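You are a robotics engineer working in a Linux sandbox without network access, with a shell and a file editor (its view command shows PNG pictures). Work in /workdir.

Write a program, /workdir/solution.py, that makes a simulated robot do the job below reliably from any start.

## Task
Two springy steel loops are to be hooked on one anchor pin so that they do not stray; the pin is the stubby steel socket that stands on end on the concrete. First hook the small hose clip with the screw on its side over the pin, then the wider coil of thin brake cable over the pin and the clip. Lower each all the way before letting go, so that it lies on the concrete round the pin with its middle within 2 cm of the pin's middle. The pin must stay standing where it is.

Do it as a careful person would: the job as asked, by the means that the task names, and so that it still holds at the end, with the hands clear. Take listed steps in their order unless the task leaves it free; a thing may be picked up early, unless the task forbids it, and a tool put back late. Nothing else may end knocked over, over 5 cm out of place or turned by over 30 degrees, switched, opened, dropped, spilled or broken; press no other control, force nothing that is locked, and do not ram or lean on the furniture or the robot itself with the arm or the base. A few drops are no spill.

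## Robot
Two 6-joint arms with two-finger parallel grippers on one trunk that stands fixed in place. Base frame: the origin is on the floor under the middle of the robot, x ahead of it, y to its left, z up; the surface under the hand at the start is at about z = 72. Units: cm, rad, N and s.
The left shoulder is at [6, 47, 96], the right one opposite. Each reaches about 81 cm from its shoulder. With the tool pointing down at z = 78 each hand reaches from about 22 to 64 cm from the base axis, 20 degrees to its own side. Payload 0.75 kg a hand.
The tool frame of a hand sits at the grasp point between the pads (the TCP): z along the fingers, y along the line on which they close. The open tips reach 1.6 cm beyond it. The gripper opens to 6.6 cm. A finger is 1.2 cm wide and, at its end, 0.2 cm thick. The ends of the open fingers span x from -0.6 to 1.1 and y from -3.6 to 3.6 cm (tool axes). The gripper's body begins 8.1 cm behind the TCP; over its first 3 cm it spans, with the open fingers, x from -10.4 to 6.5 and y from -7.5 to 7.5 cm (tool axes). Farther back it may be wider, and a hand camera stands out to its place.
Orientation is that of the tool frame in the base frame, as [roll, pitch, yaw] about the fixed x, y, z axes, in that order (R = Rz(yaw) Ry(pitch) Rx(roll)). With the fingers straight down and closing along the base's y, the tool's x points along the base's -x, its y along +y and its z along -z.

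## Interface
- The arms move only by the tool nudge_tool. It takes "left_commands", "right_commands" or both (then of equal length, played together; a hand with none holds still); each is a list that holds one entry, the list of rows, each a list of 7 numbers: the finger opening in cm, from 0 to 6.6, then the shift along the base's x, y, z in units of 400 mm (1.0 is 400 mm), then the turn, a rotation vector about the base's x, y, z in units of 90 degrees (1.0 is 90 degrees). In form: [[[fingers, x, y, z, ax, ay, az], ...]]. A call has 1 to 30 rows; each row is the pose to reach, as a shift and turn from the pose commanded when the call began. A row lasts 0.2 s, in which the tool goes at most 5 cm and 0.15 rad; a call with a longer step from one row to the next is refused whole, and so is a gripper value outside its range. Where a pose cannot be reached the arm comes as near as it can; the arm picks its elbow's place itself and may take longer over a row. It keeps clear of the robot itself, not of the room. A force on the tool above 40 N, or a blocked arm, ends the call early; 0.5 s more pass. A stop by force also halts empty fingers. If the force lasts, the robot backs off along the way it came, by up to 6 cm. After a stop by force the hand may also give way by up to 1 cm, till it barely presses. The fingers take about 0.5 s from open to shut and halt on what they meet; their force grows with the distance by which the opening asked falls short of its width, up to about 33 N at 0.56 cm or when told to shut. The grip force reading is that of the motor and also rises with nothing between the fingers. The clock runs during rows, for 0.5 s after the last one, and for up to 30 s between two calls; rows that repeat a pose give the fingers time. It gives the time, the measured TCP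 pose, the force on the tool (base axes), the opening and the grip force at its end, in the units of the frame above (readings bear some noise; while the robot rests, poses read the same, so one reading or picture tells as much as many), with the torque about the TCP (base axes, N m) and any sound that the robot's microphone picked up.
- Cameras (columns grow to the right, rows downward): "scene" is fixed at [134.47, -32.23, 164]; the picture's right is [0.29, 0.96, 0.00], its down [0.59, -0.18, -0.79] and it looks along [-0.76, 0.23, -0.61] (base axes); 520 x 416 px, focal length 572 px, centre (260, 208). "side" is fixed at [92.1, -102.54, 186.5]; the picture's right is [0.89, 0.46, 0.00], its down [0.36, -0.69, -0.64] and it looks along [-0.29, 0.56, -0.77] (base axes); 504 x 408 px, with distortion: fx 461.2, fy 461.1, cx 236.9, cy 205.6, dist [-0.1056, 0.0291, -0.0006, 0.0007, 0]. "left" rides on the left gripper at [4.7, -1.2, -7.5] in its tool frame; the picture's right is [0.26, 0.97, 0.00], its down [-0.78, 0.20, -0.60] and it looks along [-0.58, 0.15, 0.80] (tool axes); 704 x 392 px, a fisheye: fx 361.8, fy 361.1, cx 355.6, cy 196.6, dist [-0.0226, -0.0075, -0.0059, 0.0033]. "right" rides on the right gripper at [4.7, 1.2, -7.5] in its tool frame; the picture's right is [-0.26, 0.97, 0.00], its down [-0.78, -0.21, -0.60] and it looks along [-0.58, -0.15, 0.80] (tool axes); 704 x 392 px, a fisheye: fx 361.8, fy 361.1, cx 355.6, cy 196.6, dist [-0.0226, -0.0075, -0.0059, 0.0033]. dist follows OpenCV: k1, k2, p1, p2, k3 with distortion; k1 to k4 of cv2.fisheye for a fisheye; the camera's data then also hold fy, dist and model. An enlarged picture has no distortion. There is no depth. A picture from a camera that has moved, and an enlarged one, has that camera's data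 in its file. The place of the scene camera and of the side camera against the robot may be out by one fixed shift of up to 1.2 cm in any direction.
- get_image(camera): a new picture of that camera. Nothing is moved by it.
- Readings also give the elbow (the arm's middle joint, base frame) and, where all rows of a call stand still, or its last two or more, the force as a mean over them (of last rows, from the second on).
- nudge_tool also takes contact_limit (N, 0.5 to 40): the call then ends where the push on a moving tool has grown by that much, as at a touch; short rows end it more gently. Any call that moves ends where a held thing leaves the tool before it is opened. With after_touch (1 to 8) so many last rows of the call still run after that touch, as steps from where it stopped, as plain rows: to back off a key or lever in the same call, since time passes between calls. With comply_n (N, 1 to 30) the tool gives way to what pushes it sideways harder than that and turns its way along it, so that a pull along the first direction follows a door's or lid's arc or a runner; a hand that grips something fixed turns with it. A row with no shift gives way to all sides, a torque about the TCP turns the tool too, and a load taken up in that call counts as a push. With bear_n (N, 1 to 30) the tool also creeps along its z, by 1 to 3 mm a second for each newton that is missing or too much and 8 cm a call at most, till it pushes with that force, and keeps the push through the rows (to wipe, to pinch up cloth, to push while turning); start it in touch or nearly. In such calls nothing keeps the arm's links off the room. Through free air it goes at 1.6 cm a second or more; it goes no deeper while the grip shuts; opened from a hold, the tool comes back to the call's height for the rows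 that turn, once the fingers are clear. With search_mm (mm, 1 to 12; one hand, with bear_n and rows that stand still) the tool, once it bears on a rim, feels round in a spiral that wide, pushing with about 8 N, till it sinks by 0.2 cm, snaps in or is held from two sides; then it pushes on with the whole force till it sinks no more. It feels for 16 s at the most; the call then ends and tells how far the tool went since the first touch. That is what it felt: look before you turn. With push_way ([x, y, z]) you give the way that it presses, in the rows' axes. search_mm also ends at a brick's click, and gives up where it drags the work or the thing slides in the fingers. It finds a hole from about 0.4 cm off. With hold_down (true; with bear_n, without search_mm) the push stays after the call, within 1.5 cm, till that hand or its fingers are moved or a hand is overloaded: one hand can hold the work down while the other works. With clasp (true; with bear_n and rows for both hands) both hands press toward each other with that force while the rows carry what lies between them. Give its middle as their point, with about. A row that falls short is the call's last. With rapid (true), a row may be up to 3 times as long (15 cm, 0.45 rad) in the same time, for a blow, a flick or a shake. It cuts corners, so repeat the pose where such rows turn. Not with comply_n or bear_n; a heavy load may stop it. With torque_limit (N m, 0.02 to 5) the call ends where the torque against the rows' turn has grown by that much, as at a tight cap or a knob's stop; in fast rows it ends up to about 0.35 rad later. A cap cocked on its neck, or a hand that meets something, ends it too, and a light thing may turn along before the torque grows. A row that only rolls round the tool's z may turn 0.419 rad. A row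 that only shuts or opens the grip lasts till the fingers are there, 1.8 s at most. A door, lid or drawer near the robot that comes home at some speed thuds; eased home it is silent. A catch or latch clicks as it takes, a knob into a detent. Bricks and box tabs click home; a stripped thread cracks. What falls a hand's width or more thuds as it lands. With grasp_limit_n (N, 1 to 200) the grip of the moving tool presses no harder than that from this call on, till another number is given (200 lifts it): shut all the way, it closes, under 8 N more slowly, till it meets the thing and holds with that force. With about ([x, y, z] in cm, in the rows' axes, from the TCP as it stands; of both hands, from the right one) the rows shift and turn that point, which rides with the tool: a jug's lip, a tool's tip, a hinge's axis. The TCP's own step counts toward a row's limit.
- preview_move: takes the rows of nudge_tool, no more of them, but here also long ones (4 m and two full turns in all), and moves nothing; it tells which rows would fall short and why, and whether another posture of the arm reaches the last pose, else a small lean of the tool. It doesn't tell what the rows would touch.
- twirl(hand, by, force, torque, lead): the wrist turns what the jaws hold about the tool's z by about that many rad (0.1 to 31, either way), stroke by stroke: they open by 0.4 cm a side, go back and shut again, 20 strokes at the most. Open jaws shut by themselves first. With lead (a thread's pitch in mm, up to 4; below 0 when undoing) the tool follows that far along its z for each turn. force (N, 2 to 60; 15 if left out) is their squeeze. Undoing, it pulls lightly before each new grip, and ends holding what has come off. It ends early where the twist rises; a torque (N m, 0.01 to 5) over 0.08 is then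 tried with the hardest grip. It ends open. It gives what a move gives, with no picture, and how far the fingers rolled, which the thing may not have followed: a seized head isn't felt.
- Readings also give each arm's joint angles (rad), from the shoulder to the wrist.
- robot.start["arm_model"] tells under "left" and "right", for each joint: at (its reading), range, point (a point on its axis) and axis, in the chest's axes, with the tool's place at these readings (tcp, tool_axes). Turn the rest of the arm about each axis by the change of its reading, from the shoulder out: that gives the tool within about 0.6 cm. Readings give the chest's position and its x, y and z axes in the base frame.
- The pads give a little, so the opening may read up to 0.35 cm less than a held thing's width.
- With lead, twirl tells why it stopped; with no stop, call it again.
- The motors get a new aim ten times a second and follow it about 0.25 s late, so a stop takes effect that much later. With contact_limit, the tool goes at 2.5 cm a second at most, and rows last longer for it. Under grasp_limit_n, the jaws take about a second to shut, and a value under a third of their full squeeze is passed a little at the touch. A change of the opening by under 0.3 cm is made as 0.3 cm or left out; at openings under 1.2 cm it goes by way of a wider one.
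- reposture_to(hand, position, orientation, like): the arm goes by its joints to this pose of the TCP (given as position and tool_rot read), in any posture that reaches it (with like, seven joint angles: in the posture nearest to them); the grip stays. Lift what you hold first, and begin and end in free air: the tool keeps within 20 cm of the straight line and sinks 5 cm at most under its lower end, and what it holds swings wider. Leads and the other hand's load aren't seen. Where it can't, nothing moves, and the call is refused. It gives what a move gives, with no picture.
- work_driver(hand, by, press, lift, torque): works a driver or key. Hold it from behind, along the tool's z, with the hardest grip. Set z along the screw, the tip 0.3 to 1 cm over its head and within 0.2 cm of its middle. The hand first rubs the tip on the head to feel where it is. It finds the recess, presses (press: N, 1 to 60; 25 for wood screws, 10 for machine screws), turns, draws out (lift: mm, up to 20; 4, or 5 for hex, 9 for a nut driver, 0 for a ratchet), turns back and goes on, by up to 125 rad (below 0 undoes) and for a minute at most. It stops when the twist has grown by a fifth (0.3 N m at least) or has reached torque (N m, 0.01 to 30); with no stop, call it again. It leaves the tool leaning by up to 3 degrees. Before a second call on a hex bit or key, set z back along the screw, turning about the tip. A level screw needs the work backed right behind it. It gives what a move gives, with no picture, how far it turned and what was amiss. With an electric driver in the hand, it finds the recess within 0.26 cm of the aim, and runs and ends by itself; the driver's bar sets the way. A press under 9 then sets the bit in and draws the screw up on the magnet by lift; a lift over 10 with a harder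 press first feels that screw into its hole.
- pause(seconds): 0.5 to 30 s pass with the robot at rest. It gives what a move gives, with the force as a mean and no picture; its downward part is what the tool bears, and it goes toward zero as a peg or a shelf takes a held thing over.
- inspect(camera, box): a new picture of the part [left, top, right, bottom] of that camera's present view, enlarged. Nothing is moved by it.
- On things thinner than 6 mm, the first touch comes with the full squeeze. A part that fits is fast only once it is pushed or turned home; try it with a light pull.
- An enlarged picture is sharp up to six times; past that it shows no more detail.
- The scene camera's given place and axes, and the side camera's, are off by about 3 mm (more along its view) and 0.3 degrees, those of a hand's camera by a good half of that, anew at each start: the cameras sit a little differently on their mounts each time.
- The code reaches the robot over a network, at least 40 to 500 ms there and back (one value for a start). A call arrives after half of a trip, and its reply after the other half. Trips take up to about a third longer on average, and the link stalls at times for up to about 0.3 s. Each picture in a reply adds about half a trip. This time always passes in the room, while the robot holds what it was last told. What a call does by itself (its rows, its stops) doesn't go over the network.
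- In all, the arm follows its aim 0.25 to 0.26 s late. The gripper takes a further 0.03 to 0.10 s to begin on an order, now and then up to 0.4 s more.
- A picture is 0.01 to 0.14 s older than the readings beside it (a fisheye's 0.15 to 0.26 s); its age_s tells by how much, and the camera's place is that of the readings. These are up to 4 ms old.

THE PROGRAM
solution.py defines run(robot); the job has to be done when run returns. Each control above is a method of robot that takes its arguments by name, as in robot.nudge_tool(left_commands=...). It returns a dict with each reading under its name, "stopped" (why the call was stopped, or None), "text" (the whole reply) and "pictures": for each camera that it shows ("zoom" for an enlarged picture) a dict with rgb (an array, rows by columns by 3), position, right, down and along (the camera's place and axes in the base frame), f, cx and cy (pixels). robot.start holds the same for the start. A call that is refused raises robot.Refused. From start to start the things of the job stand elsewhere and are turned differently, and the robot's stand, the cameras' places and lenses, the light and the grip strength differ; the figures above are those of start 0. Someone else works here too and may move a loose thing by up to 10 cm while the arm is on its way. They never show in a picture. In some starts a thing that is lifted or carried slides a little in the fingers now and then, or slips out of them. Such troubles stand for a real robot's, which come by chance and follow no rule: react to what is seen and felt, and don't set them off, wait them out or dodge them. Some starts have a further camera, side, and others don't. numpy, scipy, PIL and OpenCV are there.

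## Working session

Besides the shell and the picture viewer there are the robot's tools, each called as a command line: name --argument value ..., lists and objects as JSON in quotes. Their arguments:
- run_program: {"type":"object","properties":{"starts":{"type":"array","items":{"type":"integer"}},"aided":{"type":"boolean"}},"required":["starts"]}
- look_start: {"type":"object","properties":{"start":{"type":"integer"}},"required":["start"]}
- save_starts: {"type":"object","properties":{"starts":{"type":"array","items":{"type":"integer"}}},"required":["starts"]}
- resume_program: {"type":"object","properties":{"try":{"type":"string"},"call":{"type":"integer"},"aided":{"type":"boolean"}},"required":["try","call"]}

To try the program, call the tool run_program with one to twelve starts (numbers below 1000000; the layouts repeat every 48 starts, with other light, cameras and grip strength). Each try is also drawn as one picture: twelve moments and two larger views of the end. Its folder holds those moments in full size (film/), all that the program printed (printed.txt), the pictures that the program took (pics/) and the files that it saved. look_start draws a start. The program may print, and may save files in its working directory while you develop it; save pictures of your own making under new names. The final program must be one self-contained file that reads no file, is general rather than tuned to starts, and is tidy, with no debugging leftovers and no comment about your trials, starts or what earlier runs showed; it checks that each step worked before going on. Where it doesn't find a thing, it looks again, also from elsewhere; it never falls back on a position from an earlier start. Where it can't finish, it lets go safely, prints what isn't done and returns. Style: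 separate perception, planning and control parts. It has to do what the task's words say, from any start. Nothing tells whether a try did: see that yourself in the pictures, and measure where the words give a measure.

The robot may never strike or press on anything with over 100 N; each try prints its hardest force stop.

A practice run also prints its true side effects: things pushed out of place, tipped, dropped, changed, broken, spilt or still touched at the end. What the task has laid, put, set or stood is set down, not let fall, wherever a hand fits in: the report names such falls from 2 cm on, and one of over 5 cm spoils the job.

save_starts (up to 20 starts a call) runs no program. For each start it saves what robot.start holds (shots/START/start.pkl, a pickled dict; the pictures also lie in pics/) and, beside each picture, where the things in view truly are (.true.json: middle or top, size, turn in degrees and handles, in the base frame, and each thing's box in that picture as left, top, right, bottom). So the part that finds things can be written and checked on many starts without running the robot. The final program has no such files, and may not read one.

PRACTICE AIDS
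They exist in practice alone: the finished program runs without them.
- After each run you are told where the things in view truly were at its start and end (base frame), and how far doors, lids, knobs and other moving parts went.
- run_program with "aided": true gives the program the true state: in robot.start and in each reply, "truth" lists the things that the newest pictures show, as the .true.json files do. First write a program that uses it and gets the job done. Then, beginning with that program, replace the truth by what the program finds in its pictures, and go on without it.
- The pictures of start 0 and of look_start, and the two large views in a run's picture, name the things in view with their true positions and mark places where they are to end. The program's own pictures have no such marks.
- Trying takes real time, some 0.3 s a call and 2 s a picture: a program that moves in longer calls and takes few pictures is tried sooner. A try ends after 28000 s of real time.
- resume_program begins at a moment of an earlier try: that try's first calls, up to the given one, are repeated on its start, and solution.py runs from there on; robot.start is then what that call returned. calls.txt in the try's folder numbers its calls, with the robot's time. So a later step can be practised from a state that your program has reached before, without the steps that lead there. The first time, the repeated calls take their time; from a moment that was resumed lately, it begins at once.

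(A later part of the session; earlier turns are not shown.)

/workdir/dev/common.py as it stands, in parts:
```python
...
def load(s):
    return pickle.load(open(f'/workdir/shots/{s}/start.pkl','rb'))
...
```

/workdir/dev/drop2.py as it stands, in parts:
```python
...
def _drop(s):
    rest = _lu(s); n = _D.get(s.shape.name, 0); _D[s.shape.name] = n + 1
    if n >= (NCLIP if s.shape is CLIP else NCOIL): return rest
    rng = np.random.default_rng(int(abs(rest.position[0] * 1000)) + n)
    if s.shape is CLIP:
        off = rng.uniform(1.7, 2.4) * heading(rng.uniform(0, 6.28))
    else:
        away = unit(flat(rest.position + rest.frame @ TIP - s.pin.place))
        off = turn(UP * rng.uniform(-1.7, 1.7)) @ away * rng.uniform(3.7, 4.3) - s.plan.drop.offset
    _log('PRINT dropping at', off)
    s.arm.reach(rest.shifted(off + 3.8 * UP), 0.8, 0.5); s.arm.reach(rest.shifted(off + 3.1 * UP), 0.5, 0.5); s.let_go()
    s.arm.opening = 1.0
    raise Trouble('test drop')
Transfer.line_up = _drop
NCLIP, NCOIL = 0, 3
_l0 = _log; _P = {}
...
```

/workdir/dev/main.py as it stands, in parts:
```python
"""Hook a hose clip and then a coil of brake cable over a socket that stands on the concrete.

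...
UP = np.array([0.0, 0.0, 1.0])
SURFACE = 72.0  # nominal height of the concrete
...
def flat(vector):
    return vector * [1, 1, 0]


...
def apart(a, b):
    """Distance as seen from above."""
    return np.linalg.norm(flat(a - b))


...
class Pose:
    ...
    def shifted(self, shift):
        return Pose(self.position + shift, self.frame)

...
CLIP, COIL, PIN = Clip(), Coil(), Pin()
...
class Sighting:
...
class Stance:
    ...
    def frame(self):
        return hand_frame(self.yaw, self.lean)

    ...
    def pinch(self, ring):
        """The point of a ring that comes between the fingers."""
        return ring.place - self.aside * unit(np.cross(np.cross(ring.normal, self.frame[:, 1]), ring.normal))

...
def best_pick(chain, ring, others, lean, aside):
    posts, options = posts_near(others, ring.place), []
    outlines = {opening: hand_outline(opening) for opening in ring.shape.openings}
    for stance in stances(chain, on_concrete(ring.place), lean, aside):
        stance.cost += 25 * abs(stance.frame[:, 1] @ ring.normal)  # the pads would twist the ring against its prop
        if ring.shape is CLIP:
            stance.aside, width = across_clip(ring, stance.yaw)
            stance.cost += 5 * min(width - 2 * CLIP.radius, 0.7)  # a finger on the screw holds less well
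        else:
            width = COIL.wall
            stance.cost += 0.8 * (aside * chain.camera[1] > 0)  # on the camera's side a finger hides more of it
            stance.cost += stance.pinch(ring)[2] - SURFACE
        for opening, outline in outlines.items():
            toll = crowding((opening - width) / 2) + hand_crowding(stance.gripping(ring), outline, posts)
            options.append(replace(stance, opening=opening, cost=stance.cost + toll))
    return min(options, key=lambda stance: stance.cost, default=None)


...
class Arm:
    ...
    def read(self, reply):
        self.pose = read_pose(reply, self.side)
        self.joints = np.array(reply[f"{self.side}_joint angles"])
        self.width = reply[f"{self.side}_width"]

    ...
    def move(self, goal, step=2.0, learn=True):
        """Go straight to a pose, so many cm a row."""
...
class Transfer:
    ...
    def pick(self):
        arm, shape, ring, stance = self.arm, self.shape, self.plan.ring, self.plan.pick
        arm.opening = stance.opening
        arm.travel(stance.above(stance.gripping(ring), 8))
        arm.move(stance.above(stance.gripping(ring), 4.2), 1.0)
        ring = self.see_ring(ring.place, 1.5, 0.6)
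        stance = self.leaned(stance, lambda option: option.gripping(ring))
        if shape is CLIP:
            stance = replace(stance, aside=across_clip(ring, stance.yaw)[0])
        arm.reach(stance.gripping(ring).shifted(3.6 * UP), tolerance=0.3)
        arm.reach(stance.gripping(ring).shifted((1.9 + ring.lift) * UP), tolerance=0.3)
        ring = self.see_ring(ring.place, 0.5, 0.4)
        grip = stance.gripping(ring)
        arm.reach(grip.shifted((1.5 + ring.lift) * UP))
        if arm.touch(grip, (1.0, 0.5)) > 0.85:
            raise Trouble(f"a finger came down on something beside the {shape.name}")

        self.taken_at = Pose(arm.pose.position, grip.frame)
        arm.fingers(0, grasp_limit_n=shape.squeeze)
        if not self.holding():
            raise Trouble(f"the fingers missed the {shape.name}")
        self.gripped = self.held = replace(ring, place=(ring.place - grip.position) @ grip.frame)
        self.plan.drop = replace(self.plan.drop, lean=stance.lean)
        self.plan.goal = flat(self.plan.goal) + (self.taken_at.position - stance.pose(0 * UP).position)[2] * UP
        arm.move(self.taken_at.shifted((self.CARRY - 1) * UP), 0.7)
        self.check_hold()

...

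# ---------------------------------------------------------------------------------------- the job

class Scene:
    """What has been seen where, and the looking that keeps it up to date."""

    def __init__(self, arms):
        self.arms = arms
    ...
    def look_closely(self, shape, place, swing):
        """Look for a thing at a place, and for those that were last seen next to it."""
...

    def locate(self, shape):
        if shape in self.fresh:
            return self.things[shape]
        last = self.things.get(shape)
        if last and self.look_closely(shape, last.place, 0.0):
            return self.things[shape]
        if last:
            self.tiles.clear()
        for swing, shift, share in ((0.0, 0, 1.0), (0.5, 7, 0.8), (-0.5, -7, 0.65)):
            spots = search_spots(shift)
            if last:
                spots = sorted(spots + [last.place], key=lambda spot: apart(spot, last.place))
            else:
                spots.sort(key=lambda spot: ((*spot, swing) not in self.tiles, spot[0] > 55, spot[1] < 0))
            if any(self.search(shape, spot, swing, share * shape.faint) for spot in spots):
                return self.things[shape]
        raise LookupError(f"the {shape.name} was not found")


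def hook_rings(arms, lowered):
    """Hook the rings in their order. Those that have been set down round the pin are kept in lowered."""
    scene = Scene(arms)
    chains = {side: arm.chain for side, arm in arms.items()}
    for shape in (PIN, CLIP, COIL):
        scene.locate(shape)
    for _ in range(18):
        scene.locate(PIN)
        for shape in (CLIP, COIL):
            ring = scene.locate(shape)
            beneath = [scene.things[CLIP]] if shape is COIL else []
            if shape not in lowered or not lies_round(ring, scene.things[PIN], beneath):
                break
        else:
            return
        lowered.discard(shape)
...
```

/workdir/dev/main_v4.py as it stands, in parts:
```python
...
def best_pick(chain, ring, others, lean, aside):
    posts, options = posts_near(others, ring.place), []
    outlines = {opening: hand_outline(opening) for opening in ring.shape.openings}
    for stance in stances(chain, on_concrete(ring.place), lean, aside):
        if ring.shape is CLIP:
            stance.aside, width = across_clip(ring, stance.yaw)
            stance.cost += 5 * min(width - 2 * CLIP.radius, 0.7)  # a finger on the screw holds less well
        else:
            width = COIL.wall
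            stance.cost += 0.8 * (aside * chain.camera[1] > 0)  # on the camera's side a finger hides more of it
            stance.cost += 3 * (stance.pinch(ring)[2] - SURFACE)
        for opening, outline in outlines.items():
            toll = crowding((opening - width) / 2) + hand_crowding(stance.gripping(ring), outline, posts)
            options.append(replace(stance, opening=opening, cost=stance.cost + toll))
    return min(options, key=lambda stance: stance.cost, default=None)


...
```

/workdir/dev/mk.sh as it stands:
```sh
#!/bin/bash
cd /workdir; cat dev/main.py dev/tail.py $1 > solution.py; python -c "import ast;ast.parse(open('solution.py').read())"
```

```bash
cd /workdir; awk '$1>=229 && $1<=300' runs/020_start583820/notes.txt | grep -E "find|width|> (check|back|pick|carry)|touch [-0-9]" | sed 's/coil of brake cable/coil/' | cut -c1-190; echo; awk '$1>=126 && $1<=150' runs/020_start30/notes.txt | grep -E "find|width|> (check|back|pick|carry)|touch [-0-9]" | sed 's/coil of brake cable/coil/' | cut -c1-190; echo;  awk '$1>=158 && $1<=186' runs/020_start23/notes.txt | grep -E "find coil|width|held|touch [-0-9]" | sed 's/coil of brake cable/coil/' | cut -c1-190
```

```text
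229   find pin g [36.93  2.37 72.  ] 2 -> [0.71] [-0.11  0.15  0.16] [ 0. -1.] true err [0.03 0.3  0.16] tilt 0 
230   find hose clip g [36.86  2.33 72.  ] 2 -> [0.79] [-0.07  0.14 -0.16] [-0.  2.] true err [-0.01  0.79 -0.16] tilt 0 
231   find coil g [41.17  1.45 72.  ] 2 -> [0.99] [-0.12 -0.59  1.08] [20. -5.] true err [ 0.02  0.04 -0.43] tilt 20 P
231   find coil g [41.17  1.45 72.  ] 2 -> [0.88] [ 0.32 -0.79  0.18] [14. -4.] true err [ 0.44 -0.15 -1.32] tilt 20 
231 > pick
234   find coil g [41.07  0.75 73.4 ] 1.5 -> [0.74, 0.44] [0.2  0.26 0.15] [20. -6.] true err [0.24 0.19 0.04] tilt 20 P
237   find coil g [41.26  1.01 73.55] 1.0 -> [0.85] [-0.1   0.21  0.23] [22. -5.] true err [0.14 0.4  0.27] tilt 20 P
247   touch -0.31
248   width 0.55 30.9 ('hose', [36.8, 1.7, 72.6], 0) ('coil', [40.8, 1.1, 74.0], 19)
249 > check_hold
250   find coil g [41.04  1.44 76.46] 1.0 -> [0.29] [-1.52  1.09  0.73] [ 20. -12.] true err [-0.61  1.49  1.87] tilt 28 P
250 > back_out
267   touch -0.06
268   width 1.42 0.1 ('hose', [36.8, 1.7, 72.6], 0) ('coil', [40.4, 1.1, 73.7], 21)
275   find pin g [36.84  2.39 72.  ] 2 -> [0.7, 0.33] [-0.01  0.04  0.02] [ 0. -1.] true err [0.14 0.31 0.02] tilt 0 
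276   find hose clip g [36.81  2.35 72.  ] 2 -> [0.77] [ 0.01  0.12 -0.13] [-0.  2.] true err [ 0.02  0.79 -0.13] tilt 0 
277   find coil g [40.94  1.3  72.  ] 2 -> [0.98] [-0.38 -0.21  0.86] [18. -7.] true err [ 0.22 -0.04 -0.65] tilt 21 P
277   find coil g [40.94  1.3  72.  ] 2 -> [0.89] [-0.   -0.35  0.08] [13. -5.] true err [ 0.58 -0.17 -1.43] tilt 21 
277 > pick
280   find coil g [40.6   0.96 73.34] 1.5 -> [0.78] [-0.37  0.63 -0.24] [19. -9.] true err [-0.1   0.46 -0.42] tilt 21 P
283   find coil g [40.23  1.59 73.1 ] 1.0 -> [0.92] [-0.04  0.21 -0.12] [20. -8.] true err [-0.14  0.67 -0.54] tilt 21 P
290   touch 0.41
291   width 0.67 31.3 ('hose', [36.8, 1.7, 72.6], 0) ('coil', [40.6, 1.5, 73.7], 21)
292 > check_hold
293   find coil g [40.27  1.89 76.29] 1.0 -> [0.48] [-1.55  0.55  0.34] [ 16. -18.] true err [-1.22  0.17  2.02] tilt 35 P
293 > back_out

126   find pin g [34.15 11.2  72.  ] 2 -> [0.69] [0.19 0.28 0.26] [-2. -1.] true err [0.4  0.64 0.26] tilt 0 
127   find hose clip g [34.17 11.22 72.  ] 2 -> [0.76] [0.11 0.34 0.07] [ 1. -0.] true err [0.79 0.95 0.07] tilt 0 
128   find coil g [38.05  9.62 72.  ] 2 -> [0.97] [-1.33  0.84  1.21] [17. -8.] true err [ 0.48  0.53 -0.3 ] tilt 21 P
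128   find coil g [38.05  9.62 72.  ] 2 -> [0.91] [-1.05  0.8   0.32] [ 9. -5.] true err [ 0.73  0.5  -1.18] tilt 21 
128 > pick
131   find coil g [36.42 10.21 73.38] 1.5 -> [0.73] [0.08 0.15 0.06] [17. -8.] true err [ 0.26  0.43 -0.07] tilt 21 P
134   find coil g [36.5  10.36 73.44] 1.0 -> [0.78] [-0.23 -0.04  0.36] [20. -8.] true err [0.04 0.4  0.28] tilt 21 P
146   touch -0.29
147   width 0.45 23.9 ('hose', [33.5, 10.6, 72.6], 0) ('coil', [36.1, 10.1, 73.8], 21)
148 > check_hold
149   find coil g [36.09 10.69 76.38] 1.0 -> [0.44] [-0.03  1.08 -1.09] [ 26. -21.] true err [ 0.25  1.4  -1.14] tilt 21 P
149 > back_out

161   find coil g [35.51 -5.17 72.  ] 2 -> [0.97] [ 2.35 -0.19  0.91] [-6. -2.] true err [ 0.83  0.03 -0.59] tilt 21 P
161   find coil g [35.51 -5.17 72.  ] 2 -> [0.96] [ 2.41 -0.17  0.96] [-1. -1.] true err [ 0.92  0.06 -0.54] tilt 21 
168   find coil g [37.48 -5.11 72.  ] 1.5 -> [0.73] [-0.14  0.08  1.1 ] [-5. -3.] true err [ 0.33  0.37 -0.41] tilt 21 
171   find coil g [37.34 -5.02 73.1 ] 0.5 -> [0.73] [-0.05  0.    0.31] [-7. -2.] true err [ 0.27  0.37 -0.09] tilt 21 
185   touch -1.18
186   width 0.72 32.2 ('hose', [39.7, -5.6, 72.6], 0) ('coil', [36.6, -5.7, 73.8], 21)
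```

```bash
cd /workdir; python - <<'E'
p='dev/main.py'; s=open(p).read()
def rep(a,b):
    global s
    assert s.count(a)==1,a
    s=s.replace(a,b)
rep('''        stance.cost += 25 * abs(stance.frame[:, 1] @ ring.normal)  # the pads would twist the ring against its prop
''','')
rep('''            stance.cost += 5 * min(width - 2 * CLIP.radius, 0.7)  # a finger on the screw holds less well
''','''            stance.cost += 5 * min(width - 2 * CLIP.radius, 0.7)  # a finger on the screw holds less well
            stance.cost += 12 * abs(stance.frame[:, 1] @ ring.normal)  # a propped clip is taken where it is level
''')
rep('''            stance.cost += stance.pinch(ring)[2] - SURFACE
''','''            stance.cost += 3 * (stance.pinch(ring)[2] - SURFACE)
''')
rep('''        arm.move(self.taken_at.shifted((self.CARRY - 1) * UP), 0.7)
''','''        # The grip levels a propped ring, which then reaches farther: draw back, so as not to push its prop.
        retreat = shape.radius * ring.slope * flat(ring.normal) if shape is COIL else 0
        arm.move(self.taken_at.shifted((self.CARRY - 1) * UP + retreat), 0.7)
''')
rep('The grip levels a propped ring,','The grip levels a propped coil,')
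open(p,'w').write(s)
p='dev/drop2.py'; s=open(p).read()
rep("rng.uniform(3.7, 4.3)","rng.uniform(4.4, 4.8)")
rep("rng.uniform(-1.7, 1.7)","rng.uniform(-0.9, 0.9)")
rep("NCLIP, NCOIL = 0, 3","NCLIP, NCOIL = 2, 3")
open(p,'w').write(s)
E
dev/mk.sh dev/drop2.py; diff dev/main_v4.py dev/main.py
```

```text
301a302,306
>     @property
>     def normal(self):
>         """The axis of a ring that is propped up; the slope seen in any other is an error of the readings."""
>         return self.axis if self.lift else UP
> 
547,548c552
<         axis = ring.axis if ring.lift else UP
<         return ring.place - self.aside * unit(np.cross(np.cross(axis, self.frame[:, 1]), axis))
---
>         return ring.place - self.aside * unit(np.cross(np.cross(ring.normal, self.frame[:, 1]), ring.normal))
634a639
>             stance.cost += 12 * abs(stance.frame[:, 1] @ ring.normal)  # a propped clip is taken where it is level
974c979,981
<         arm.move(self.taken_at.shifted((self.CARRY - 1) * UP), 0.7)
---
>         # The grip levels a propped coil, which then reaches farther: draw back, so as not to push its prop.
>         retreat = shape.radius * ring.slope * flat(ring.normal) if shape is COIL else 0
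>         arm.move(self.taken_at.shifted((self.CARRY - 1) * UP + retreat), 0.7)
```

run_program --starts '[583820,23,34,30]' --aided true

```text
start 583820: the program ran to its end; ended at 574 s after 239 calls; force stops 0; side effects: hose clip tipped; picture: runs/021_start583820/film.png
truly, at the start (base frame, cm): hose clip middle [30.4, 9.3, 72.6], turned 11.0 degrees; concrete work stage top [60.0, 12.0, 72.0], turned -90.0 degrees; coiled brake cable middle [41.4, -29.7, 72.2], turned -93.0 degrees; socket middle [36.8, 2.2, 73.4], turned -90.0 degrees; 13 mm spanner middle [59.1, -29.0, 72.3], turned -177.0 degrees; red pliers middle [62.3, -24.2, 72.6], turned 2.0 degrees; pliers handle middle [61.8, -22.0, 72.6], turned to 0.0 degrees (shut 0.0, open 28.0); screwdriver middle [65.8, 21.0, 72.8], turned -152.0 degrees; open tin middle [28.0, -49.0, 75.7], turned -90.0 degrees; black pliers middle [62.5, -17.5, 72.5], turned 10.0 degrees; pliers handle middle [62.7, -16.4, 72.5], turned to 0.0 degrees (shut 0.0, open 28.0); steel pin middle [67.9, 5.1, 72.3], turned -177.0 degrees; grease jar middle [67.6, -49.5, 77.3], turned -90.0 degrees; freewheel middle [74.8, -25.9, 73.9], turned -80.0 degrees; 10 mm spanner middle [73.0, 12.8, 72.3], turned 152.0 degrees; claw hammer middle [74.0, -37.0, 73.2], turned -35.0 degrees
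truly, at the end (base frame, cm): hose clip middle [36.4, 3.5, 74.2], turned 13.0 degrees; concrete work stage top [60.0, 12.0, 72.0], turned -90.0 degrees; coiled brake cable middle [41.4, -29.7, 72.2], turned -93.0 degrees; open tin middle [28.0, -49.0, 75.7], turned -90.0 degrees; 13 mm spanner middle [59.1, -29.0, 72.3], turned -177.0 degrees; pedal middle [36.3, -64.1, 73.0], turned -10.0 degrees; socket middle [36.8, 2.2, 73.4], turned -90.0 degrees; red pliers middle [62.3, -24.2, 72.6], turned 2.0 degrees; pliers handle middle [61.8, -22.0, 72.6], turned to 0.0 degrees (shut 0.0, open 28.0); pedal platform middle [36.0, -65.4, 73.0], turned to 0.0 degrees (shut 0.0, open 360.0); screwdriver middle [65.8, 21.0, 72.8], turned -152.0 degrees; black pliers middle [62.5, -17.5, 72.5], turned 10.0 degrees; pliers handle middle [62.7, -16.4, 72.5], turned to 0.0 degrees (shut 0.0, open 28.0); grease jar middle [67.6, -49.5, 77.3], turned -90.0 degrees
truly, parts that move: pliers handle turns from 0 (shut) to 28 (open) degrees: 0 at the start, 0 to 0 on the way, 0 at the end; pliers handle turns from 0 (shut) to 28 (open) degrees: 0 at the start, 0 to 0 on the way, 0 at the end; pedal platform turns from 0 (shut) to 360 (open) degrees: 0 at the start, 0 to 0 on the way, 0 at the end; pliers handle turns from 0 (shut) to 28 (open) degrees: 0 at the start, 0 to 0 on the way, 0 at the end; sliding jaw slides from 0 (shut) to 30 (open) mm: 24 at the start, 24 to 24 on the way, 24 at the end; thumb screw turns from 0 (shut) to 2400 (open) degrees: 1920 at the start, 1920 to 1920 on the way, 1920 at the end
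Trying the hose clip again: stopped in row 5 (left hand): the held thing left the tool; the commanded pose is now the measured one
Trying the hose clip again: test drop
Not done: the pin was not found. Not hooked: hose clip and coil of brake cable.

start 23: the program ran to its end; ended at 892 s after 496 calls; force stops 0; side effects: none; picture: runs/021_start23/film.png
truly, at the start (base frame, cm): hose clip middle [36.2, 14.4, 72.6], turned -66.0 degrees; concrete work stage top [60.0, 12.0, 72.0], turned -90.0 degrees; coiled brake cable middle [33.8, -23.1, 72.2], turned -47.0 degrees; socket middle [39.8, -4.8, 73.4], turned -90.0 degrees; 13 mm spanner middle [59.1, -29.0, 72.3], turned -177.0 degrees; pliers handle middle [61.8, -22.0, 72.6], turned to 0.0 degrees (shut 0.0, open 28.0); red pliers middle [62.3, -24.2, 72.6], turned 2.0 degrees; open tin middle [28.0, -49.0, 75.7], turned -90.0 degrees; screwdriver middle [65.8, 21.0, 72.8], turned -152.0 degrees; black pliers middle [62.5, -17.5, 72.5], turned 10.0 degrees; pliers handle middle [62.7, -16.4, 72.5], turned to 0.0 degrees (shut 0.0, open 28.0); steel pin middle [67.9, 5.1, 72.3], turned -177.0 degrees
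truly, at the end (base frame, cm): hose clip middle [39.4, -4.8, 72.6], turned -107.0 degrees; concrete work stage top [60.0, 12.0, 72.0], turned -90.0 degrees; coiled brake cable middle [39.9, -4.2, 72.2], turned -120.0 degrees; open tin middle [28.0, -49.0, 75.7], turned -90.0 degrees; 13 mm spanner middle [59.1, -29.0, 72.3], turned -177.0 degrees; socket middle [40.0, -4.9, 73.4], turned -88.0 degrees; pedal middle [36.3, -64.1, 73.0], turned -10.0 degrees; red pliers middle [62.3, -24.2, 72.6], turned 2.0 degrees; pliers handle middle [61.8, -22.0, 72.6], turned to 0.0 degrees (shut 0.0, open 28.0); pedal platform middle [36.0, -65.4, 73.0], turned to 0.0 degrees (shut 0.0, open 360.0); screwdriver middle [65.8, 21.0, 72.8], turned -152.0 degrees; black pliers middle [62.5, -17.5, 72.5], turned 10.0 degrees; pliers handle middle [62.7, -16.4, 72.5], turned to 0.0 degrees (shut 0.0, open 28.0); grease jar middle [67.6, -49.5, 77.3], turned -90.0 degrees
truly, parts that move: pliers handle turns from 0 (shut) to 28 (open) degrees: 0 at the start, 0 to 0 on the way, 0 at the end; pliers handle turns from 0 (shut) to 28 (open) degrees: 0 at the start, 0 to 0 on the way, 0 at the end; pedal platform turns from 0 (shut) to 360 (open) degrees: 0 at the start, 0 to 0 on the way, 0 at the end; pliers handle turns from 0 (shut) to 28 (open) degrees: 0 at the start, 0 to 0 on the way, 0 at the end
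Trying the hose clip again: the hose clip is not where it was
Trying the hose clip again: test drop
Trying the hose clip again: test drop
Trying the coil of brake cable again: test drop
Trying the coil of brake cable again: the coil of brake cable sits askew in the fingers
Trying the coil of brake cable again: test drop
Trying the coil of brake cable again: test drop
Both loops lie round the pin.

start 34: the program ran to its end; ended at 1413 s after 733 calls; force stops 0; side effects: none; picture: runs/021_start34/film.png
truly, at the start (base frame, cm): hose clip middle [38.3, 10.9, 72.6], turned 53.0 degrees; concrete work stage top [65.0, 7.0, 72.0], turned -90.0 degrees; coiled brake cable middle [44.1, -27.3, 72.2], turned -165.0 degrees; open tin middle [33.0, -54.0, 75.7], turned -90.0 degrees; 13 mm spanner middle [64.1, -34.0, 72.3], turned -177.0 degrees; red pliers middle [67.3, -29.2, 72.6], turned 2.0 degrees; pliers handle middle [66.8, -27.0, 72.6], turned to 0.0 degrees (shut 0.0, open 28.0); socket middle [56.1, -8.0, 73.4], turned -90.0 degrees; black pliers middle [67.5, -22.5, 72.5], turned 10.0 degrees; pliers handle middle [67.7, -21.4, 72.5], turned to 0.0 degrees (shut 0.0, open 28.0); screwdriver middle [70.8, 16.1, 72.8], turned -152.0 degrees; pedal middle [41.3, -69.1, 73.0], turned -10.0 degrees; grease jar middle [72.6, -54.5, 77.3], turned -90.0 degrees; freewheel middle [79.8, -30.9, 73.9], turned -80.0 degrees
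truly, at the end (base frame, cm): hose clip middle [55.5, -8.2, 72.6], turned -28.0 degrees; concrete work stage top [65.0, 7.0, 72.0], turned -90.0 degrees; coiled brake cable middle [35.3, 0.6, 72.2], turned -95.0 degrees; open tin middle [33.0, -54.0, 75.7], turned -90.0 degrees; 13 mm spanner middle [64.1, -34.0, 72.3], turned -177.0 degrees; socket middle [56.1, -7.7, 73.4], turned -95.0 degrees; red pliers middle [67.3, -29.2, 72.6], turned 2.0 degrees; pliers handle middle [66.8, -27.0, 72.6], turned to 0.0 degrees (shut 0.0, open 28.0); pedal middle [41.3, -69.1, 73.0], turned -10.0 degrees; black pliers middle [67.5, -22.5, 72.5], turned 10.0 degrees; pliers handle middle [67.7, -21.4, 72.5], turned to 0.0 degrees (shut 0.0, open 28.0); pedal platform middle [41.0, -70.4, 73.0], turned to 0.0 degrees (shut 0.0, open 360.0)
truly, parts that move: pliers handle turns from 0 (shut) to 28 (open) degrees: 0 at the start, 0 to 0 on the way, 0 at the end; pliers handle turns from 0 (shut) to 28 (open) degrees: 0 at the start, 0 to 0 on the way, 0 at the end; pedal platform turns from 0 (shut) to 360 (open) degrees: 0 at the start, 0 to 0 on the way, 0 at the end; pliers handle turns from 0 (shut) to 28 (open) degrees: 0 at the start, 0 to 0 on the way, 0 at the end
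Trying the hose clip again: stopped in row 4 (right hand): the held thing left the tool; the commanded pose is now the measured one
Trying the hose clip again: stopped in row 6 (right hand): the held thing left the tool; the commanded pose is now the measured one
Trying the hose clip again: test drop
Trying the hose clip again: stopped in row 6 (right hand): the held thing left the tool; the commanded pose is now the measured one
Trying the hose clip again: test drop
Trying the coil of brake cable again: stopped in row 6 (right hand): the held thing left the tool; the commanded pose is now the measured one
Trying the coil of brake cable again: stopped in row 6 (right hand): the held thing left the tool; the commanded pose is now the measured one
Trying the coil of brake cable again: test drop
Trying the coil of brake cable again: stopped in row 5 (right hand): the held thing left the tool; the commanded pose is now the measured one
Trying the coil of brake cable again: stopped in row 8 (right hand): the held thing left the tool; the commanded pose is now the measured one
Trying the coil of brake cable again: test drop
Trying the coil of brake cable again: test drop
Trying the coil of brake cable again: stopped in row 6 (right hand): the held thing left the tool; the commanded pose is now the measured one
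Not done: too many attempts. Not hooked: coil of brake cable.

start 30: the program ran to its end; ended at 1034 s after 554 calls; force stops 0; side effects: none; picture: runs/021_start30/film.png
truly, at the start (base frame, cm): hose clip middle [48.8, 12.5, 72.6], turned 46.0 degrees; concrete work stage top [60.0, 17.0, 72.0], turned -90.0 degrees; coiled brake cable middle [44.7, -3.7, 72.2], turned 86.0 degrees; socket middle [33.9, 10.8, 73.4], turned -90.0 degrees; screwdriver middle [65.8, 26.1, 72.8], turned -152.0 degrees; 13 mm spanner middle [59.1, -24.0, 72.3], turned -177.0 degrees; pliers handle middle [61.8, -17.0, 72.6], turned to 0.0 degrees (shut 0.0, open 28.0); red pliers middle [62.3, -19.2, 72.6], turned 2.0 degrees; pliers handle middle [62.7, -11.4, 72.5], turned to 0.0 degrees (shut 0.0, open 28.0); black pliers middle [62.5, -12.5, 72.5], turned 10.0 degrees; 22 mm washer middle [71.2, 30.4, 72.1], turned -90.0 degrees; open tin middle [28.0, -44.0, 75.7], turned -90.0 degrees; steel pin middle [67.9, 10.1, 72.3], turned -177.0 degrees; 10 mm spanner middle [73.0, 17.8, 72.3], turned 152.0 degrees; crank dust cap middle [75.0, 20.0, 72.4], turned -90.0 degrees; freewheel middle [74.8, -20.9, 73.9], turned -80.0 degrees
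truly, at the end (base frame, cm): hose clip middle [34.1, 10.7, 72.6], turned 57.0 degrees; concrete work stage top [60.0, 17.0, 72.0], turned -90.0 degrees; coiled brake cable middle [34.0, 10.5, 72.2], turned 146.0 degrees; open tin middle [28.0, -44.0, 75.7], turned -90.0 degrees; socket middle [33.8, 10.9, 73.4], turned -93.0 degrees; pedal middle [36.3, -59.1, 73.0], turned -10.0 degrees; pedal platform middle [36.0, -60.4, 73.0], turned to 0.0 degrees (shut 0.0, open 360.0); 13 mm spanner middle [59.1, -24.0, 72.3], turned -177.0 degrees; screwdriver middle [65.8, 26.1, 72.8], turned -152.0 degrees; red pliers middle [62.3, -19.2, 72.6], turned 2.0 degrees; pliers handle middle [61.8, -17.0, 72.6], turned to 0.0 degrees (shut 0.0, open 28.0); grease jar middle [67.6, -44.5, 77.3], turned -90.0 degrees; black pliers middle [62.5, -12.5, 72.5], turned 10.0 degrees; pliers handle middle [62.7, -11.4, 72.5], turned to 0.0 degrees (shut 0.0, open 28.0)
truly, parts that move: pliers handle turns from 0 (shut) to 28 (open) degrees: 0 at the start, 0 to 0 on the way, 0 at the end; pliers handle turns from 0 (shut) to 28 (open) degrees: 0 at the start, 0 to 0 on the way, 0 at the end; pedal platform turns from 0 (shut) to 360 (open) degrees: 0 at the start, 0 to 0 on the way, 0 at the end; pliers handle turns from 0 (shut) to 28 (open) degrees: 0 at the start, 0 to 0 on the way, 0 at the end
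Trying the hose clip again: test drop
Trying the hose clip again: test drop
Trying the coil of brake cable again: test drop
Trying the coil of brake cable again: test drop
Trying the coil of brake cable again: the coil of brake cable is not where it was
Trying the coil of brake cable again: test drop
Both loops lie round the pin.
```

```bash
cd /workdir; cp dev/main_v4.py solution.py; for d in runs/021_start{23,30,34}; do echo "== $d"; grep -E "PLAN|PRINT|PINAT|  held" $d/notes.txt | awk '/dropping/{f=1} f' | sed "s/coil of brake cable/coil/g; s/off \[[^]]*\]//; s/screw [0-9.]*//; s/; the commanded.*//; s/ cost [0-9.]*//; s/ open [0-9.]*//; s/RELAY \[[^]]*\]/RELAY/; s/ pin \[[^]]*\]/ pin/" | grep -v -E "test drop|stopped in" | awk '/RELAY/{r=1} /PLAN/&&!/RELAY/{r=0} !/held/||r-->0' | grep -v -E "PLAN.*lift 0.0.*0\)$|dropping" | cut -c1-170; done
```

```text
== runs/021_start23
 78 PINAT [39.8, -4.9, 73.4] 0
105 PINAT [40.0, -4.9, 73.4] 0
133 PLAN hose clip right RELAY lean 10.0 yaws [-11.  59.] aside -0.51 lift 1.5   ('hose', [37.8, -3.7, 73.7], 48) ('coil', [33.8, -23.1, 72.2], 0)
149   held [ 0.58 -0.55  0.49] [-42.  10.] ('hose', [37.7, -3.6, 76.6], 48) ('coil', [33.8, -23.1, 72.2], 0)
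265 PLAN coil right pin lean 0.0 yaws [108. 147.] aside -3.98 lift 0.0   ('hose', [39.5, -4.8, 72.6], 0) ('coil', [37.1, -6.3, 73.7], 21)
289 PINAT [40.0, -5.0, 73.4] 0
310 PRINT Trying the coil again: the coil sits askew in the fingers
318 PLAN coil right pin lean 0.0 yaws [  4. -29.] aside 3.98 lift 0.0   ('hose', [39.5, -4.8, 72.6], 0) ('coil', [36.9, -6.8, 73.8], 21)
342 PINAT [40.0, -4.9, 73.4] 0
363 PLAN coil right pin lean 0.0 yaws [ 46. -29.] aside 3.98 lift 0.0   ('hose', [39.5, -4.8, 72.6], 0) ('coil', [41.2, -10.5, 72.7], 7)
404 PLAN coil right RELAY lean 7.0 yaws [15. 13.] aside 3.98 lift 1.3   ('hose', [39.4, -4.8, 72.6], 0) ('coil', [40.6, -9.6, 73.6], 20)
421   held [0.35 3.69 0.57] [  8. -14.] ('hose', [39.4, -4.8, 72.6], 0) ('coil', [40.5, -10.2, 76.4], 18)
495 PRINT Both loops lie round the pin.
== runs/021_start30
 50 PINAT [33.8, 10.8, 73.4] 0
 77 PINAT [33.8, 10.9, 73.4] 0
106 PLAN hose clip left RELAY lean 0.0 yaws [-67. -56.] aside -0.0 lift 1.5   ('hose', [33.1, 12.6, 74.2], 45) ('coil', [44.7, -3.7, 72.2], 0)
124   held [0.48 0.08 0.2 ] [-14.  39.] ('hose', [33.0, 12.9, 77.1], 45) ('coil', [44.7, -3.7, 72.2], 0)
240 PLAN coil left RELAY lean 4.0 yaws [-15. -82.] aside 3.98 lift 1.3   ('hose', [34.1, 10.7, 72.6], 0) ('coil', [33.6, 6.8, 73.7], 21)
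260   held [0.02 3.76 0.22] [ -5. -18.] ('hose', [34.1, 10.7, 72.6], 0) ('coil', [33.7, 6.5, 76.8], 21)
327 PLAN coil left RELAY lean 0.0 yaws [-152.  -90.] aside 3.98 lift 2.6   ('hose', [34.1, 10.7, 72.6], 0) ('coil', [32.1, 6.7, 73.7], 20)
362 PRINT Trying the coil again: the coil is not where it was
369 PLAN coil left RELAY lean 7.0 yaws [ 24. -50.] aside -3.98 lift 2.5   ('hose', [34.1, 10.7, 72.6], 0) ('coil', [32.1, 6.6, 73.7], 20)
387   held [-0.01 -3.69  0.62] [-12.   2.] ('hose', [34.1, 10.7, 72.6], 0) ('coil', [32.1, 7.2, 76.9], 20)
456 PLAN coil left RELAY lean 7.0 yaws [ 41. -50.] aside -3.98 lift 2.3   ('hose', [34.1, 10.7, 72.6], 0) ('coil', [31.5, 8.1, 73.7], 21)
477   held [ 0.22 -3.6   0.28] [-11.   4.] ('hose', [34.1, 10.7, 72.6], 0) ('coil', [31.0, 8.9, 76.7], 21)
553 PRINT Both loops lie round the pin.
== runs/021_start34
206 PINAT [56.2, -8.0, 73.4] 0
237 PINAT [56.0, -7.7, 73.4] 0
417 PLAN coil right RELAY lean 21.0 yaws [49. 17.] aside -3.98 lift 1.4   ('hose', [55.5, -8.2, 72.6], 0) ('coil', [54.1, -4.1, 73.7], 21)
448 PLAN coil right RELAY lean 18.0 yaws [48. 25.] aside -3.98 lift 1.4   ('hose', [55.5, -8.2, 72.6], 0) ('coil', [53.8, -4.9, 73.7], 21)
465 PINAT [55.9, -7.8, 73.4] 0
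467   held [ 0.07 -4.03  0.68] [ 0. 21.] ('hose', [55.5, -8.2, 72.6], 0) ('coil', [53.1, -4.6, 77.4], 35)
570 PLAN coil right RELAY lean 7.0 yaws [95. 65.] aside -3.98 lift 0.9   ('hose', [55.5, -8.2, 72.6], 0) ('coil', [52.0, -9.0, 73.7], 21)
590   held [ 0.6  -3.98  1.5 ] [-6.  2.] ('hose', [55.5, -8.2, 72.6], 0) ('coil', [51.9, -9.5, 75.4], 6)
656 PLAN coil right RELAY lean 7.0 yaws [94. 65.] aside -3.98 lift 1.0   ('hose', [55.5, -8.2, 72.6], 0) ('coil', [52.1, -10.3, 73.7], 21)
674 PINAT [55.9, -7.8, 73.4] 2
675 PINAT [56.1, -7.7, 73.4] 0
676   held [ 0.61 -4.17  1.5 ] [-16.   5.] ('hose', [55.5, -8.2, 72.6], 0) ('coil', [51.9, -10.7, 75.8], 11)
733 PRINT Not done: too many attempts. Not hooked: coil.
```

```bash
cd /workdir; awk '/dropping/{f=1} f' runs/021_start583820/notes.txt | grep -E "find|> look|> home" | head -12 | cut -c1-170; python - <<'E'
import pickle,cv2,numpy as np
F=pickle.load(open('runs/021_start583820/fits.pkl','rb'))
import re
n0=int([l for l in open('runs/021_start583820/notes.txt') if 'dropping' in l][0].split()[0])
S=[f for f in F if f['n']>n0 and f['guess']['wide']==2][:3]
T=[]
for f in S:
    im=cv2.resize(f['pic']['rgb'][...,::-1].copy(),(400,400),interpolation=cv2.INTER_AREA); cv2.putText(im,'%d %.2f'%(f['n'],f['merit']),(5,25),0,.8,(0,255,255),2); T.append(im)
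cv2.imwrite('dev/m1.png',np.hstack(T))
E
```

```text
 90 > home
 91 > home
 92 > look_closely pin  
 94   find pin g [36.91  2.33 72.  ] 2 -> [0.32] [-0.05  0.18  0.12] [ 0. -1.] true err [0.07 0.29 0.12] tilt 0 
 96   find pin g [36.91  2.33 72.  ] 8 -> [0.28, 0.25] [-0.15  0.07 -0.13] [-1. -1.] true err [-0.06  0.18 -0.13] tilt 0 
 98   find pin g [36.  8. 72.] 8 -> [0.25, 0.23] [ 1.3  -4.09 -1.49] [-1.  1.] true err [ 0.47  1.72 -1.49] tilt 0 
101   find pin g [36. -8. 72.] 8 -> [0.37] [ 1.17  9.56 -0.7 ] [ 0. -3.] true err [ 0.37 -0.71 -0.7 ] tilt 0 
101 > look_closely pin  
104   find pin g [37.17  1.56 72.  ] 2 -> [0.35] [-0.21  0.96  0.06] [-0. -1.] true err [0.16 0.3  0.06] tilt 0 
106   find pin g [49.  0. 72.] 8 -> [0.34, 0.18] [-12.24   3.83   0.4 ] [-4. -1.] true err [-0.13  1.6   0.4 ] tilt 0 
108   find pin g [49. 16. 72.] 8 -> [0.21, 0.2] [8.67 0.94 0.77] [-1.  3.] true err [20.85 14.81  0.77] tilt 0 
111   find pin g [ 49. -16.  72.] 8 -> [0.18, 0.17] [ 4.62 -9.51  0.29] [-2. -3.] true err [ 16.77 -27.78   0.28] tilt 0 
```

View /workdir/dev/m1.png

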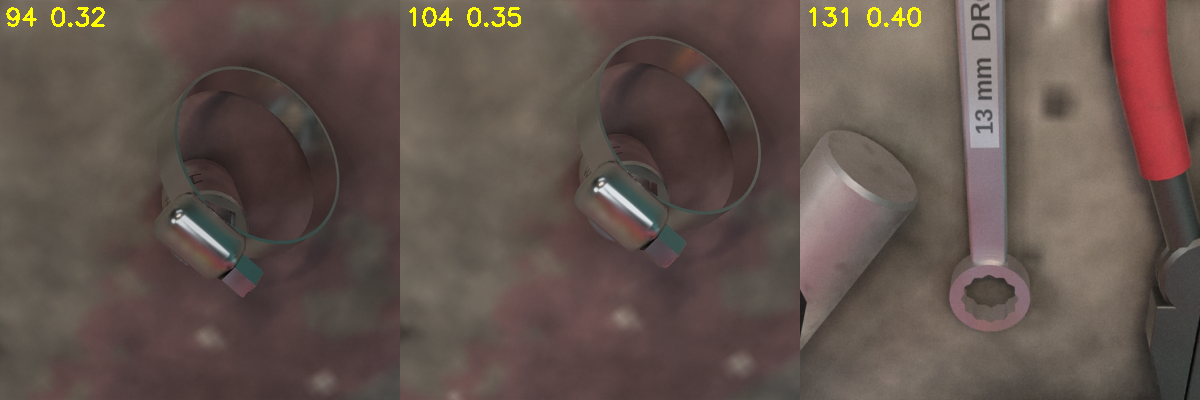

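```bash
cd /workdir; python - <<'E'
p='dev/main.py'; s=open(p).read()
def rep(a,b):
    global s
    assert s.count(a)==1,a
    s=s.replace(a,b)
rep('''    def locate(self, shape):
        if shape in self.fresh:
            return self.things[shape]
        last = self.things.get(shape)
        if last and self.look_closely(shape, last.place, 0.0):
            return self.things[shape]
''','''    def covered(self, pin):
        """Whether a fallen ring is seen propped up on the pin, which it may then hide."""
        return any(ring.lift and apart(ring.place, pin.place) < ring.shape.radius + PIN.radius
                   for ring in map(self.locate, self.fallen))

    def locate(self, shape):
        if shape in self.fresh:
            return self.things[shape]
        last = self.things.get(shape)
        if last and (self.look_closely(shape, last.place, 0.0) or shape is PIN and self.covered(last)):
            return self.things[shape]
''')
rep('''    for _ in range(18):
''','''    for _ in range(ATTEMPTS):
''')
rep('''# ---------------------------------------------------------------------------------------- the job

''','''# ---------------------------------------------------------------------------------------- the job

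ATTEMPTS = 30  # picks in all, before giving up


''')
open(p,'w').write(s)
E
cat > dev/seed.py <<'E'

# ======== development: resume with the scene as it was known ========
_si = Scene.__init__; _once = [3]
def _sinit(s, arms):
    _si(s, arms)
    s.things = {PIN: Sighting(PIN, np.array([36.91, 2.33, 72.]), np.eye(3)), CLIP: Sighting(CLIP, np.array([36.0, 4.0, 72.]), np.eye(3)),
                COIL: Sighting(COIL, np.array([41.4, -29.7, 72.]), np.eye(3))}
    s.fallen = {CLIP}; s.fresh = {COIL}
Scene.__init__ = _sinit
E
dev/mk.sh dev/seed.py
```

```text
(no output)
```

resume_program --try "021_start583820" --call 94 --aided true

```text
start 583820: the program crashed; ended at 165 s after 0 calls; force stops 0; side effects: hose clip tipped; picture: runs/022_start583820/film.png
truly, at the start (base frame, cm): hose clip middle [30.4, 9.3, 72.6], turned 11.0 degrees; concrete work stage top [60.0, 12.0, 72.0], turned -90.0 degrees; coiled brake cable middle [41.4, -29.7, 72.2], turned -93.0 degrees; socket middle [36.8, 2.2, 73.4], turned -90.0 degrees; 13 mm spanner middle [59.1, -29.0, 72.3], turned -177.0 degrees; red pliers middle [62.3, -24.2, 72.6], turned 2.0 degrees; pliers handle middle [61.8, -22.0, 72.6], turned to 0.0 degrees (shut 0.0, open 28.0); screwdriver middle [65.8, 21.0, 72.8], turned -152.0 degrees; open tin middle [28.0, -49.0, 75.7], turned -90.0 degrees; black pliers middle [62.5, -17.5, 72.5], turned 10.0 degrees; pliers handle middle [62.7, -16.4, 72.5], turned to 0.0 degrees (shut 0.0, open 28.0); steel pin middle [67.9, 5.1, 72.3], turned -177.0 degrees; grease jar middle [67.6, -49.5, 77.3], turned -90.0 degrees; freewheel middle [74.8, -25.9, 73.9], turned -80.0 degrees; 10 mm spanner middle [73.0, 12.8, 72.3], turned 152.0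 degrees; claw hammer middle [74.0, -37.0, 73.2], turned -35.0 degrees
truly, at the end (base frame, cm): hose clip middle [36.4, 3.5, 74.2], turned 13.0 degrees; concrete work stage top [60.0, 12.0, 72.0], turned -90.0 degrees; coiled brake cable middle [41.4, -29.7, 72.2], turned -93.0 degrees; socket middle [36.8, 2.2, 73.4], turned -90.0 degrees; open tin middle [28.0, -49.0, 75.7], turned -90.0 degrees; screwdriver middle [65.8, 21.0, 72.8], turned -152.0 degrees; 13 mm spanner middle [59.1, -29.0, 72.3], turned -177.0 degrees; steel pin middle [67.9, 5.1, 72.3], turned -177.0 degrees; pliers handle middle [62.7, -16.4, 72.5], turned to 0.0 degrees (shut 0.0, open 28.0); black pliers middle [62.5, -17.5, 72.5], turned 10.0 degrees; pedal middle [36.3, -64.1, 73.0], turned -10.0 degrees; red pliers middle [62.3, -24.2, 72.6], turned 2.0 degrees; pliers handle middle [61.8, -22.0, 72.6], turned to 0.0 degrees (shut 0.0, open 28.0); pedal platform middle [36.0, -65.4, 73.0], turned to 0.0 degrees (shut 0.0, open 360.0); 10 mm spanner middle [73.0, 12.8, 72.3], turned 152.0 degrees; crank dust cap middle [74.2, 8.4, 72.4], turned -90.0 degrees
truly, parts that move: pliers handle turns from 0 (shut) to 28 (open) degrees: 0 at the start, 0 to 0 on the way, 0 at the end; pliers handle turns from 0 (shut) to 28 (open) degrees: 0 at the start, 0 to 0 on the way, 0 at the end; pedal platform turns from 0 (shut) to 360 (open) degrees: 0 at the start, 0 to 0 on the way, 0 at the end; pliers handle turns from 0 (shut) to 28 (open) degrees: 0 at the start, 0 to 0 on the way, 0 at the end
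Traceback (most recent call last):
  File "solution.py", line 1267, in run
    try: _run(_Robot(robot))
         ~~~~^^^^^^^^^^^^^^^
  File "solution.py", line 1182, in run
    arms = {side: Arm(robot, side) for side in ("left", "right")}
                  ~~~^^^^^^^^^^^^^
  File "solution.py", line 737, in __init__
    self.chain = Chain(robot.start, side)
                 ~~~~~^^^^^^^^^^^^^^^^^^^
  File "solution.py", line 470, in __init__
    self.camera = (start["pictures"][side]["position"] - hand.position) @ hand.frame  # in the tool frame
                   ~~~~~~~~~~~~~~~~~^^^^^^
KeyError: 'left'
```

resume_program --try "021_start583820" --call 93 --aided true

```text
start 583820: the program crashed; ended at 165 s after 0 calls; force stops 0; side effects: hose clip tipped; picture: runs/023_start583820/film.png
truly, at the start (base frame, cm): hose clip middle [30.4, 9.3, 72.6], turned 11.0 degrees; concrete work stage top [60.0, 12.0, 72.0], turned -90.0 degrees; coiled brake cable middle [41.4, -29.7, 72.2], turned -93.0 degrees; socket middle [36.8, 2.2, 73.4], turned -90.0 degrees; 13 mm spanner middle [59.1, -29.0, 72.3], turned -177.0 degrees; red pliers middle [62.3, -24.2, 72.6], turned 2.0 degrees; pliers handle middle [61.8, -22.0, 72.6], turned to 0.0 degrees (shut 0.0, open 28.0); screwdriver middle [65.8, 21.0, 72.8], turned -152.0 degrees; open tin middle [28.0, -49.0, 75.7], turned -90.0 degrees; black pliers middle [62.5, -17.5, 72.5], turned 10.0 degrees; pliers handle middle [62.7, -16.4, 72.5], turned to 0.0 degrees (shut 0.0, open 28.0); steel pin middle [67.9, 5.1, 72.3], turned -177.0 degrees; grease jar middle [67.6, -49.5, 77.3], turned -90.0 degrees; freewheel middle [74.8, -25.9, 73.9], turned -80.0 degrees; 10 mm spanner middle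 [73.0, 12.8, 72.3], turned 152.0 degrees; claw hammer middle [74.0, -37.0, 73.2], turned -35.0 degrees
truly, at the end (base frame, cm): hose clip middle [36.4, 3.5, 74.2], turned 13.0 degrees; concrete work stage top [60.0, 12.0, 72.0], turned -90.0 degrees; coiled brake cable middle [41.4, -29.7, 72.2], turned -93.0 degrees; socket middle [36.8, 2.2, 73.4], turned -90.0 degrees; open tin middle [28.0, -49.0, 75.7], turned -90.0 degrees; screwdriver middle [65.8, 21.0, 72.8], turned -152.0 degrees; 13 mm spanner middle [59.1, -29.0, 72.3], turned -177.0 degrees; steel pin middle [67.9, 5.1, 72.3], turned -177.0 degrees; pliers handle middle [62.7, -16.4, 72.5], turned to 0.0 degrees (shut 0.0, open 28.0); black pliers middle [62.5, -17.5, 72.5], turned 10.0 degrees; pedal middle [36.3, -64.1, 73.0], turned -10.0 degrees; red pliers middle [62.3, -24.2, 72.6], turned 2.0 degrees; pliers handle middle [61.8, -22.0, 72.6], turned to 0.0 degrees (shut 0.0, open 28.0); pedal platform middle [36.0, -65.4, 73.0], turned to 0.0 degrees (shut 0.0, open 360.0); 10 mm spanner middle [73.0, 12.8, 72.3], turned 152.0 degrees; crank dust cap middle [74.2, 8.4, 72.4], turned -90.0 degrees
truly, parts that move: pliers handle turns from 0 (shut) to 28 (open) degrees: 0 at the start, 0 to 0 on the way, 0 at the end; pliers handle turns from 0 (shut) to 28 (open) degrees: 0 at the start, 0 to 0 on the way, 0 at the end; pedal platform turns from 0 (shut) to 360 (open) degrees: 0 at the start, 0 to 0 on the way, 0 at the end; pliers handle turns from 0 (shut) to 28 (open) degrees: 0 at the start, 0 to 0 on the way, 0 at the end
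Traceback (most recent call last):
  File "solution.py", line 1267, in run
    try: _run(_Robot(robot))
         ~~~~^^^^^^^^^^^^^^^
  File "solution.py", line 1182, in run
    arms = {side: Arm(robot, side) for side in ("left", "right")}
                  ~~~^^^^^^^^^^^^^
  File "solution.py", line 737, in __init__
    self.chain = Chain(robot.start, side)
                 ~~~~~^^^^^^^^^^^^^^^^^^^
  File "solution.py", line 470, in __init__
    self.camera = (start["pictures"][side]["position"] - hand.position) @ hand.frame  # in the tool frame
                   ~~~~~~~~~~~~~~~~~^^^^^^
KeyError: 'left'
```

```bash
cd /workdir; cat >> dev/seed.py <<'E'
_run2 = run
def run(robot):
    robot.start['pictures'] = {c: robot.get_image(camera=c)['pictures'][c] for c in ('left', 'right')}
    _run2(robot)
E
dev/mk.sh dev/seed.py
```

```text
(no output)
```

resume_program --try "021_start583820" --call 93 --aided true

```text
start 583820: the program ran to its end; ended at 553 s after 208 calls; force stops 0; side effects: none; picture: runs/024_start583820/film.png
truly, at the start (base frame, cm): hose clip middle [30.4, 9.3, 72.6], turned 11.0 degrees; concrete work stage top [60.0, 12.0, 72.0], turned -90.0 degrees; coiled brake cable middle [41.4, -29.7, 72.2], turned -93.0 degrees; socket middle [36.8, 2.2, 73.4], turned -90.0 degrees; 13 mm spanner middle [59.1, -29.0, 72.3], turned -177.0 degrees; red pliers middle [62.3, -24.2, 72.6], turned 2.0 degrees; pliers handle middle [61.8, -22.0, 72.6], turned to 0.0 degrees (shut 0.0, open 28.0); screwdriver middle [65.8, 21.0, 72.8], turned -152.0 degrees; open tin middle [28.0, -49.0, 75.7], turned -90.0 degrees; black pliers middle [62.5, -17.5, 72.5], turned 10.0 degrees; pliers handle middle [62.7, -16.4, 72.5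], turned to 0.0 degrees (shut 0.0, open 28.0); steel pin middle [67.9, 5.1, 72.3], turned -177.0 degrees; grease jar middle [67.6, -49.5, 77.3], turned -90.0 degrees; freewheel middle [74.8, -25.9, 73.9], turned -80.0 degrees; 10 mm spanner middle [73.0, 12.8, 72.3], turned 152.0 degrees; claw hammer middle [74.0, -37.0, 73.2], turned -35.0 degrees
truly, at the end (base frame, cm): hose clip middle [36.5, 1.9, 72.6], turned -29.0 degrees; concrete work stage top [60.0, 12.0, 72.0], turned -90.0 degrees; coiled brake cable middle [36.1, 1.9, 72.2], turned 28.0 degrees; open tin middle [28.0, -49.0, 75.7], turned -90.0 degrees; 13 mm spanner middle [59.1, -29.0, 72.3], turned -177.0 degrees; pedal middle [36.3, -64.1, 73.0], turned -10.0 degrees; socket middle [36.8, 2.2, 73.4], turned -90.0 degrees; red pliers middle [62.3, -24.2, 72.6], turned 2.0 degrees; pliers handle middle [61.8, -22.0, 72.6], turned to 0.0 degrees (shut 0.0, open 28.0); pedal platform middle [36.0, -65.4, 73.0], turned to 0.0 degrees (shut 0.0, open 360.0); screwdriver middle [65.8, 21.0, 72.8], turned -152.0 degrees; black pliers middle [62.5, -17.5, 72.5], turned 10.0 degrees; pliers handle middle [62.7, -16.4, 72.5], turned to 0.0 degrees (shut 0.0, open 28.0); grease jar middle [67.6, -49.5, 77.3], turned -90.0 degrees
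truly, parts that move: pliers handle turns from 0 (shut) to 28 (open) degrees: 0 at the start, 0 to 0 on the way, 0 at the end; pliers handle turns from 0 (shut) to 28 (open) degrees: 0 at the start, 0 to 0 on the way, 0 at the end; pedal platform turns from 0 (shut) to 360 (open) degrees: 0 at the start, 0 to 0 on the way, 0 at the end
Trying the hose clip again: the hose clip is not where it was
Trying the coil of brake cable again: stopped in row 10 (right hand): the held thing left the tool; the commanded pose is now the measured one
Both loops lie round the pin.
```

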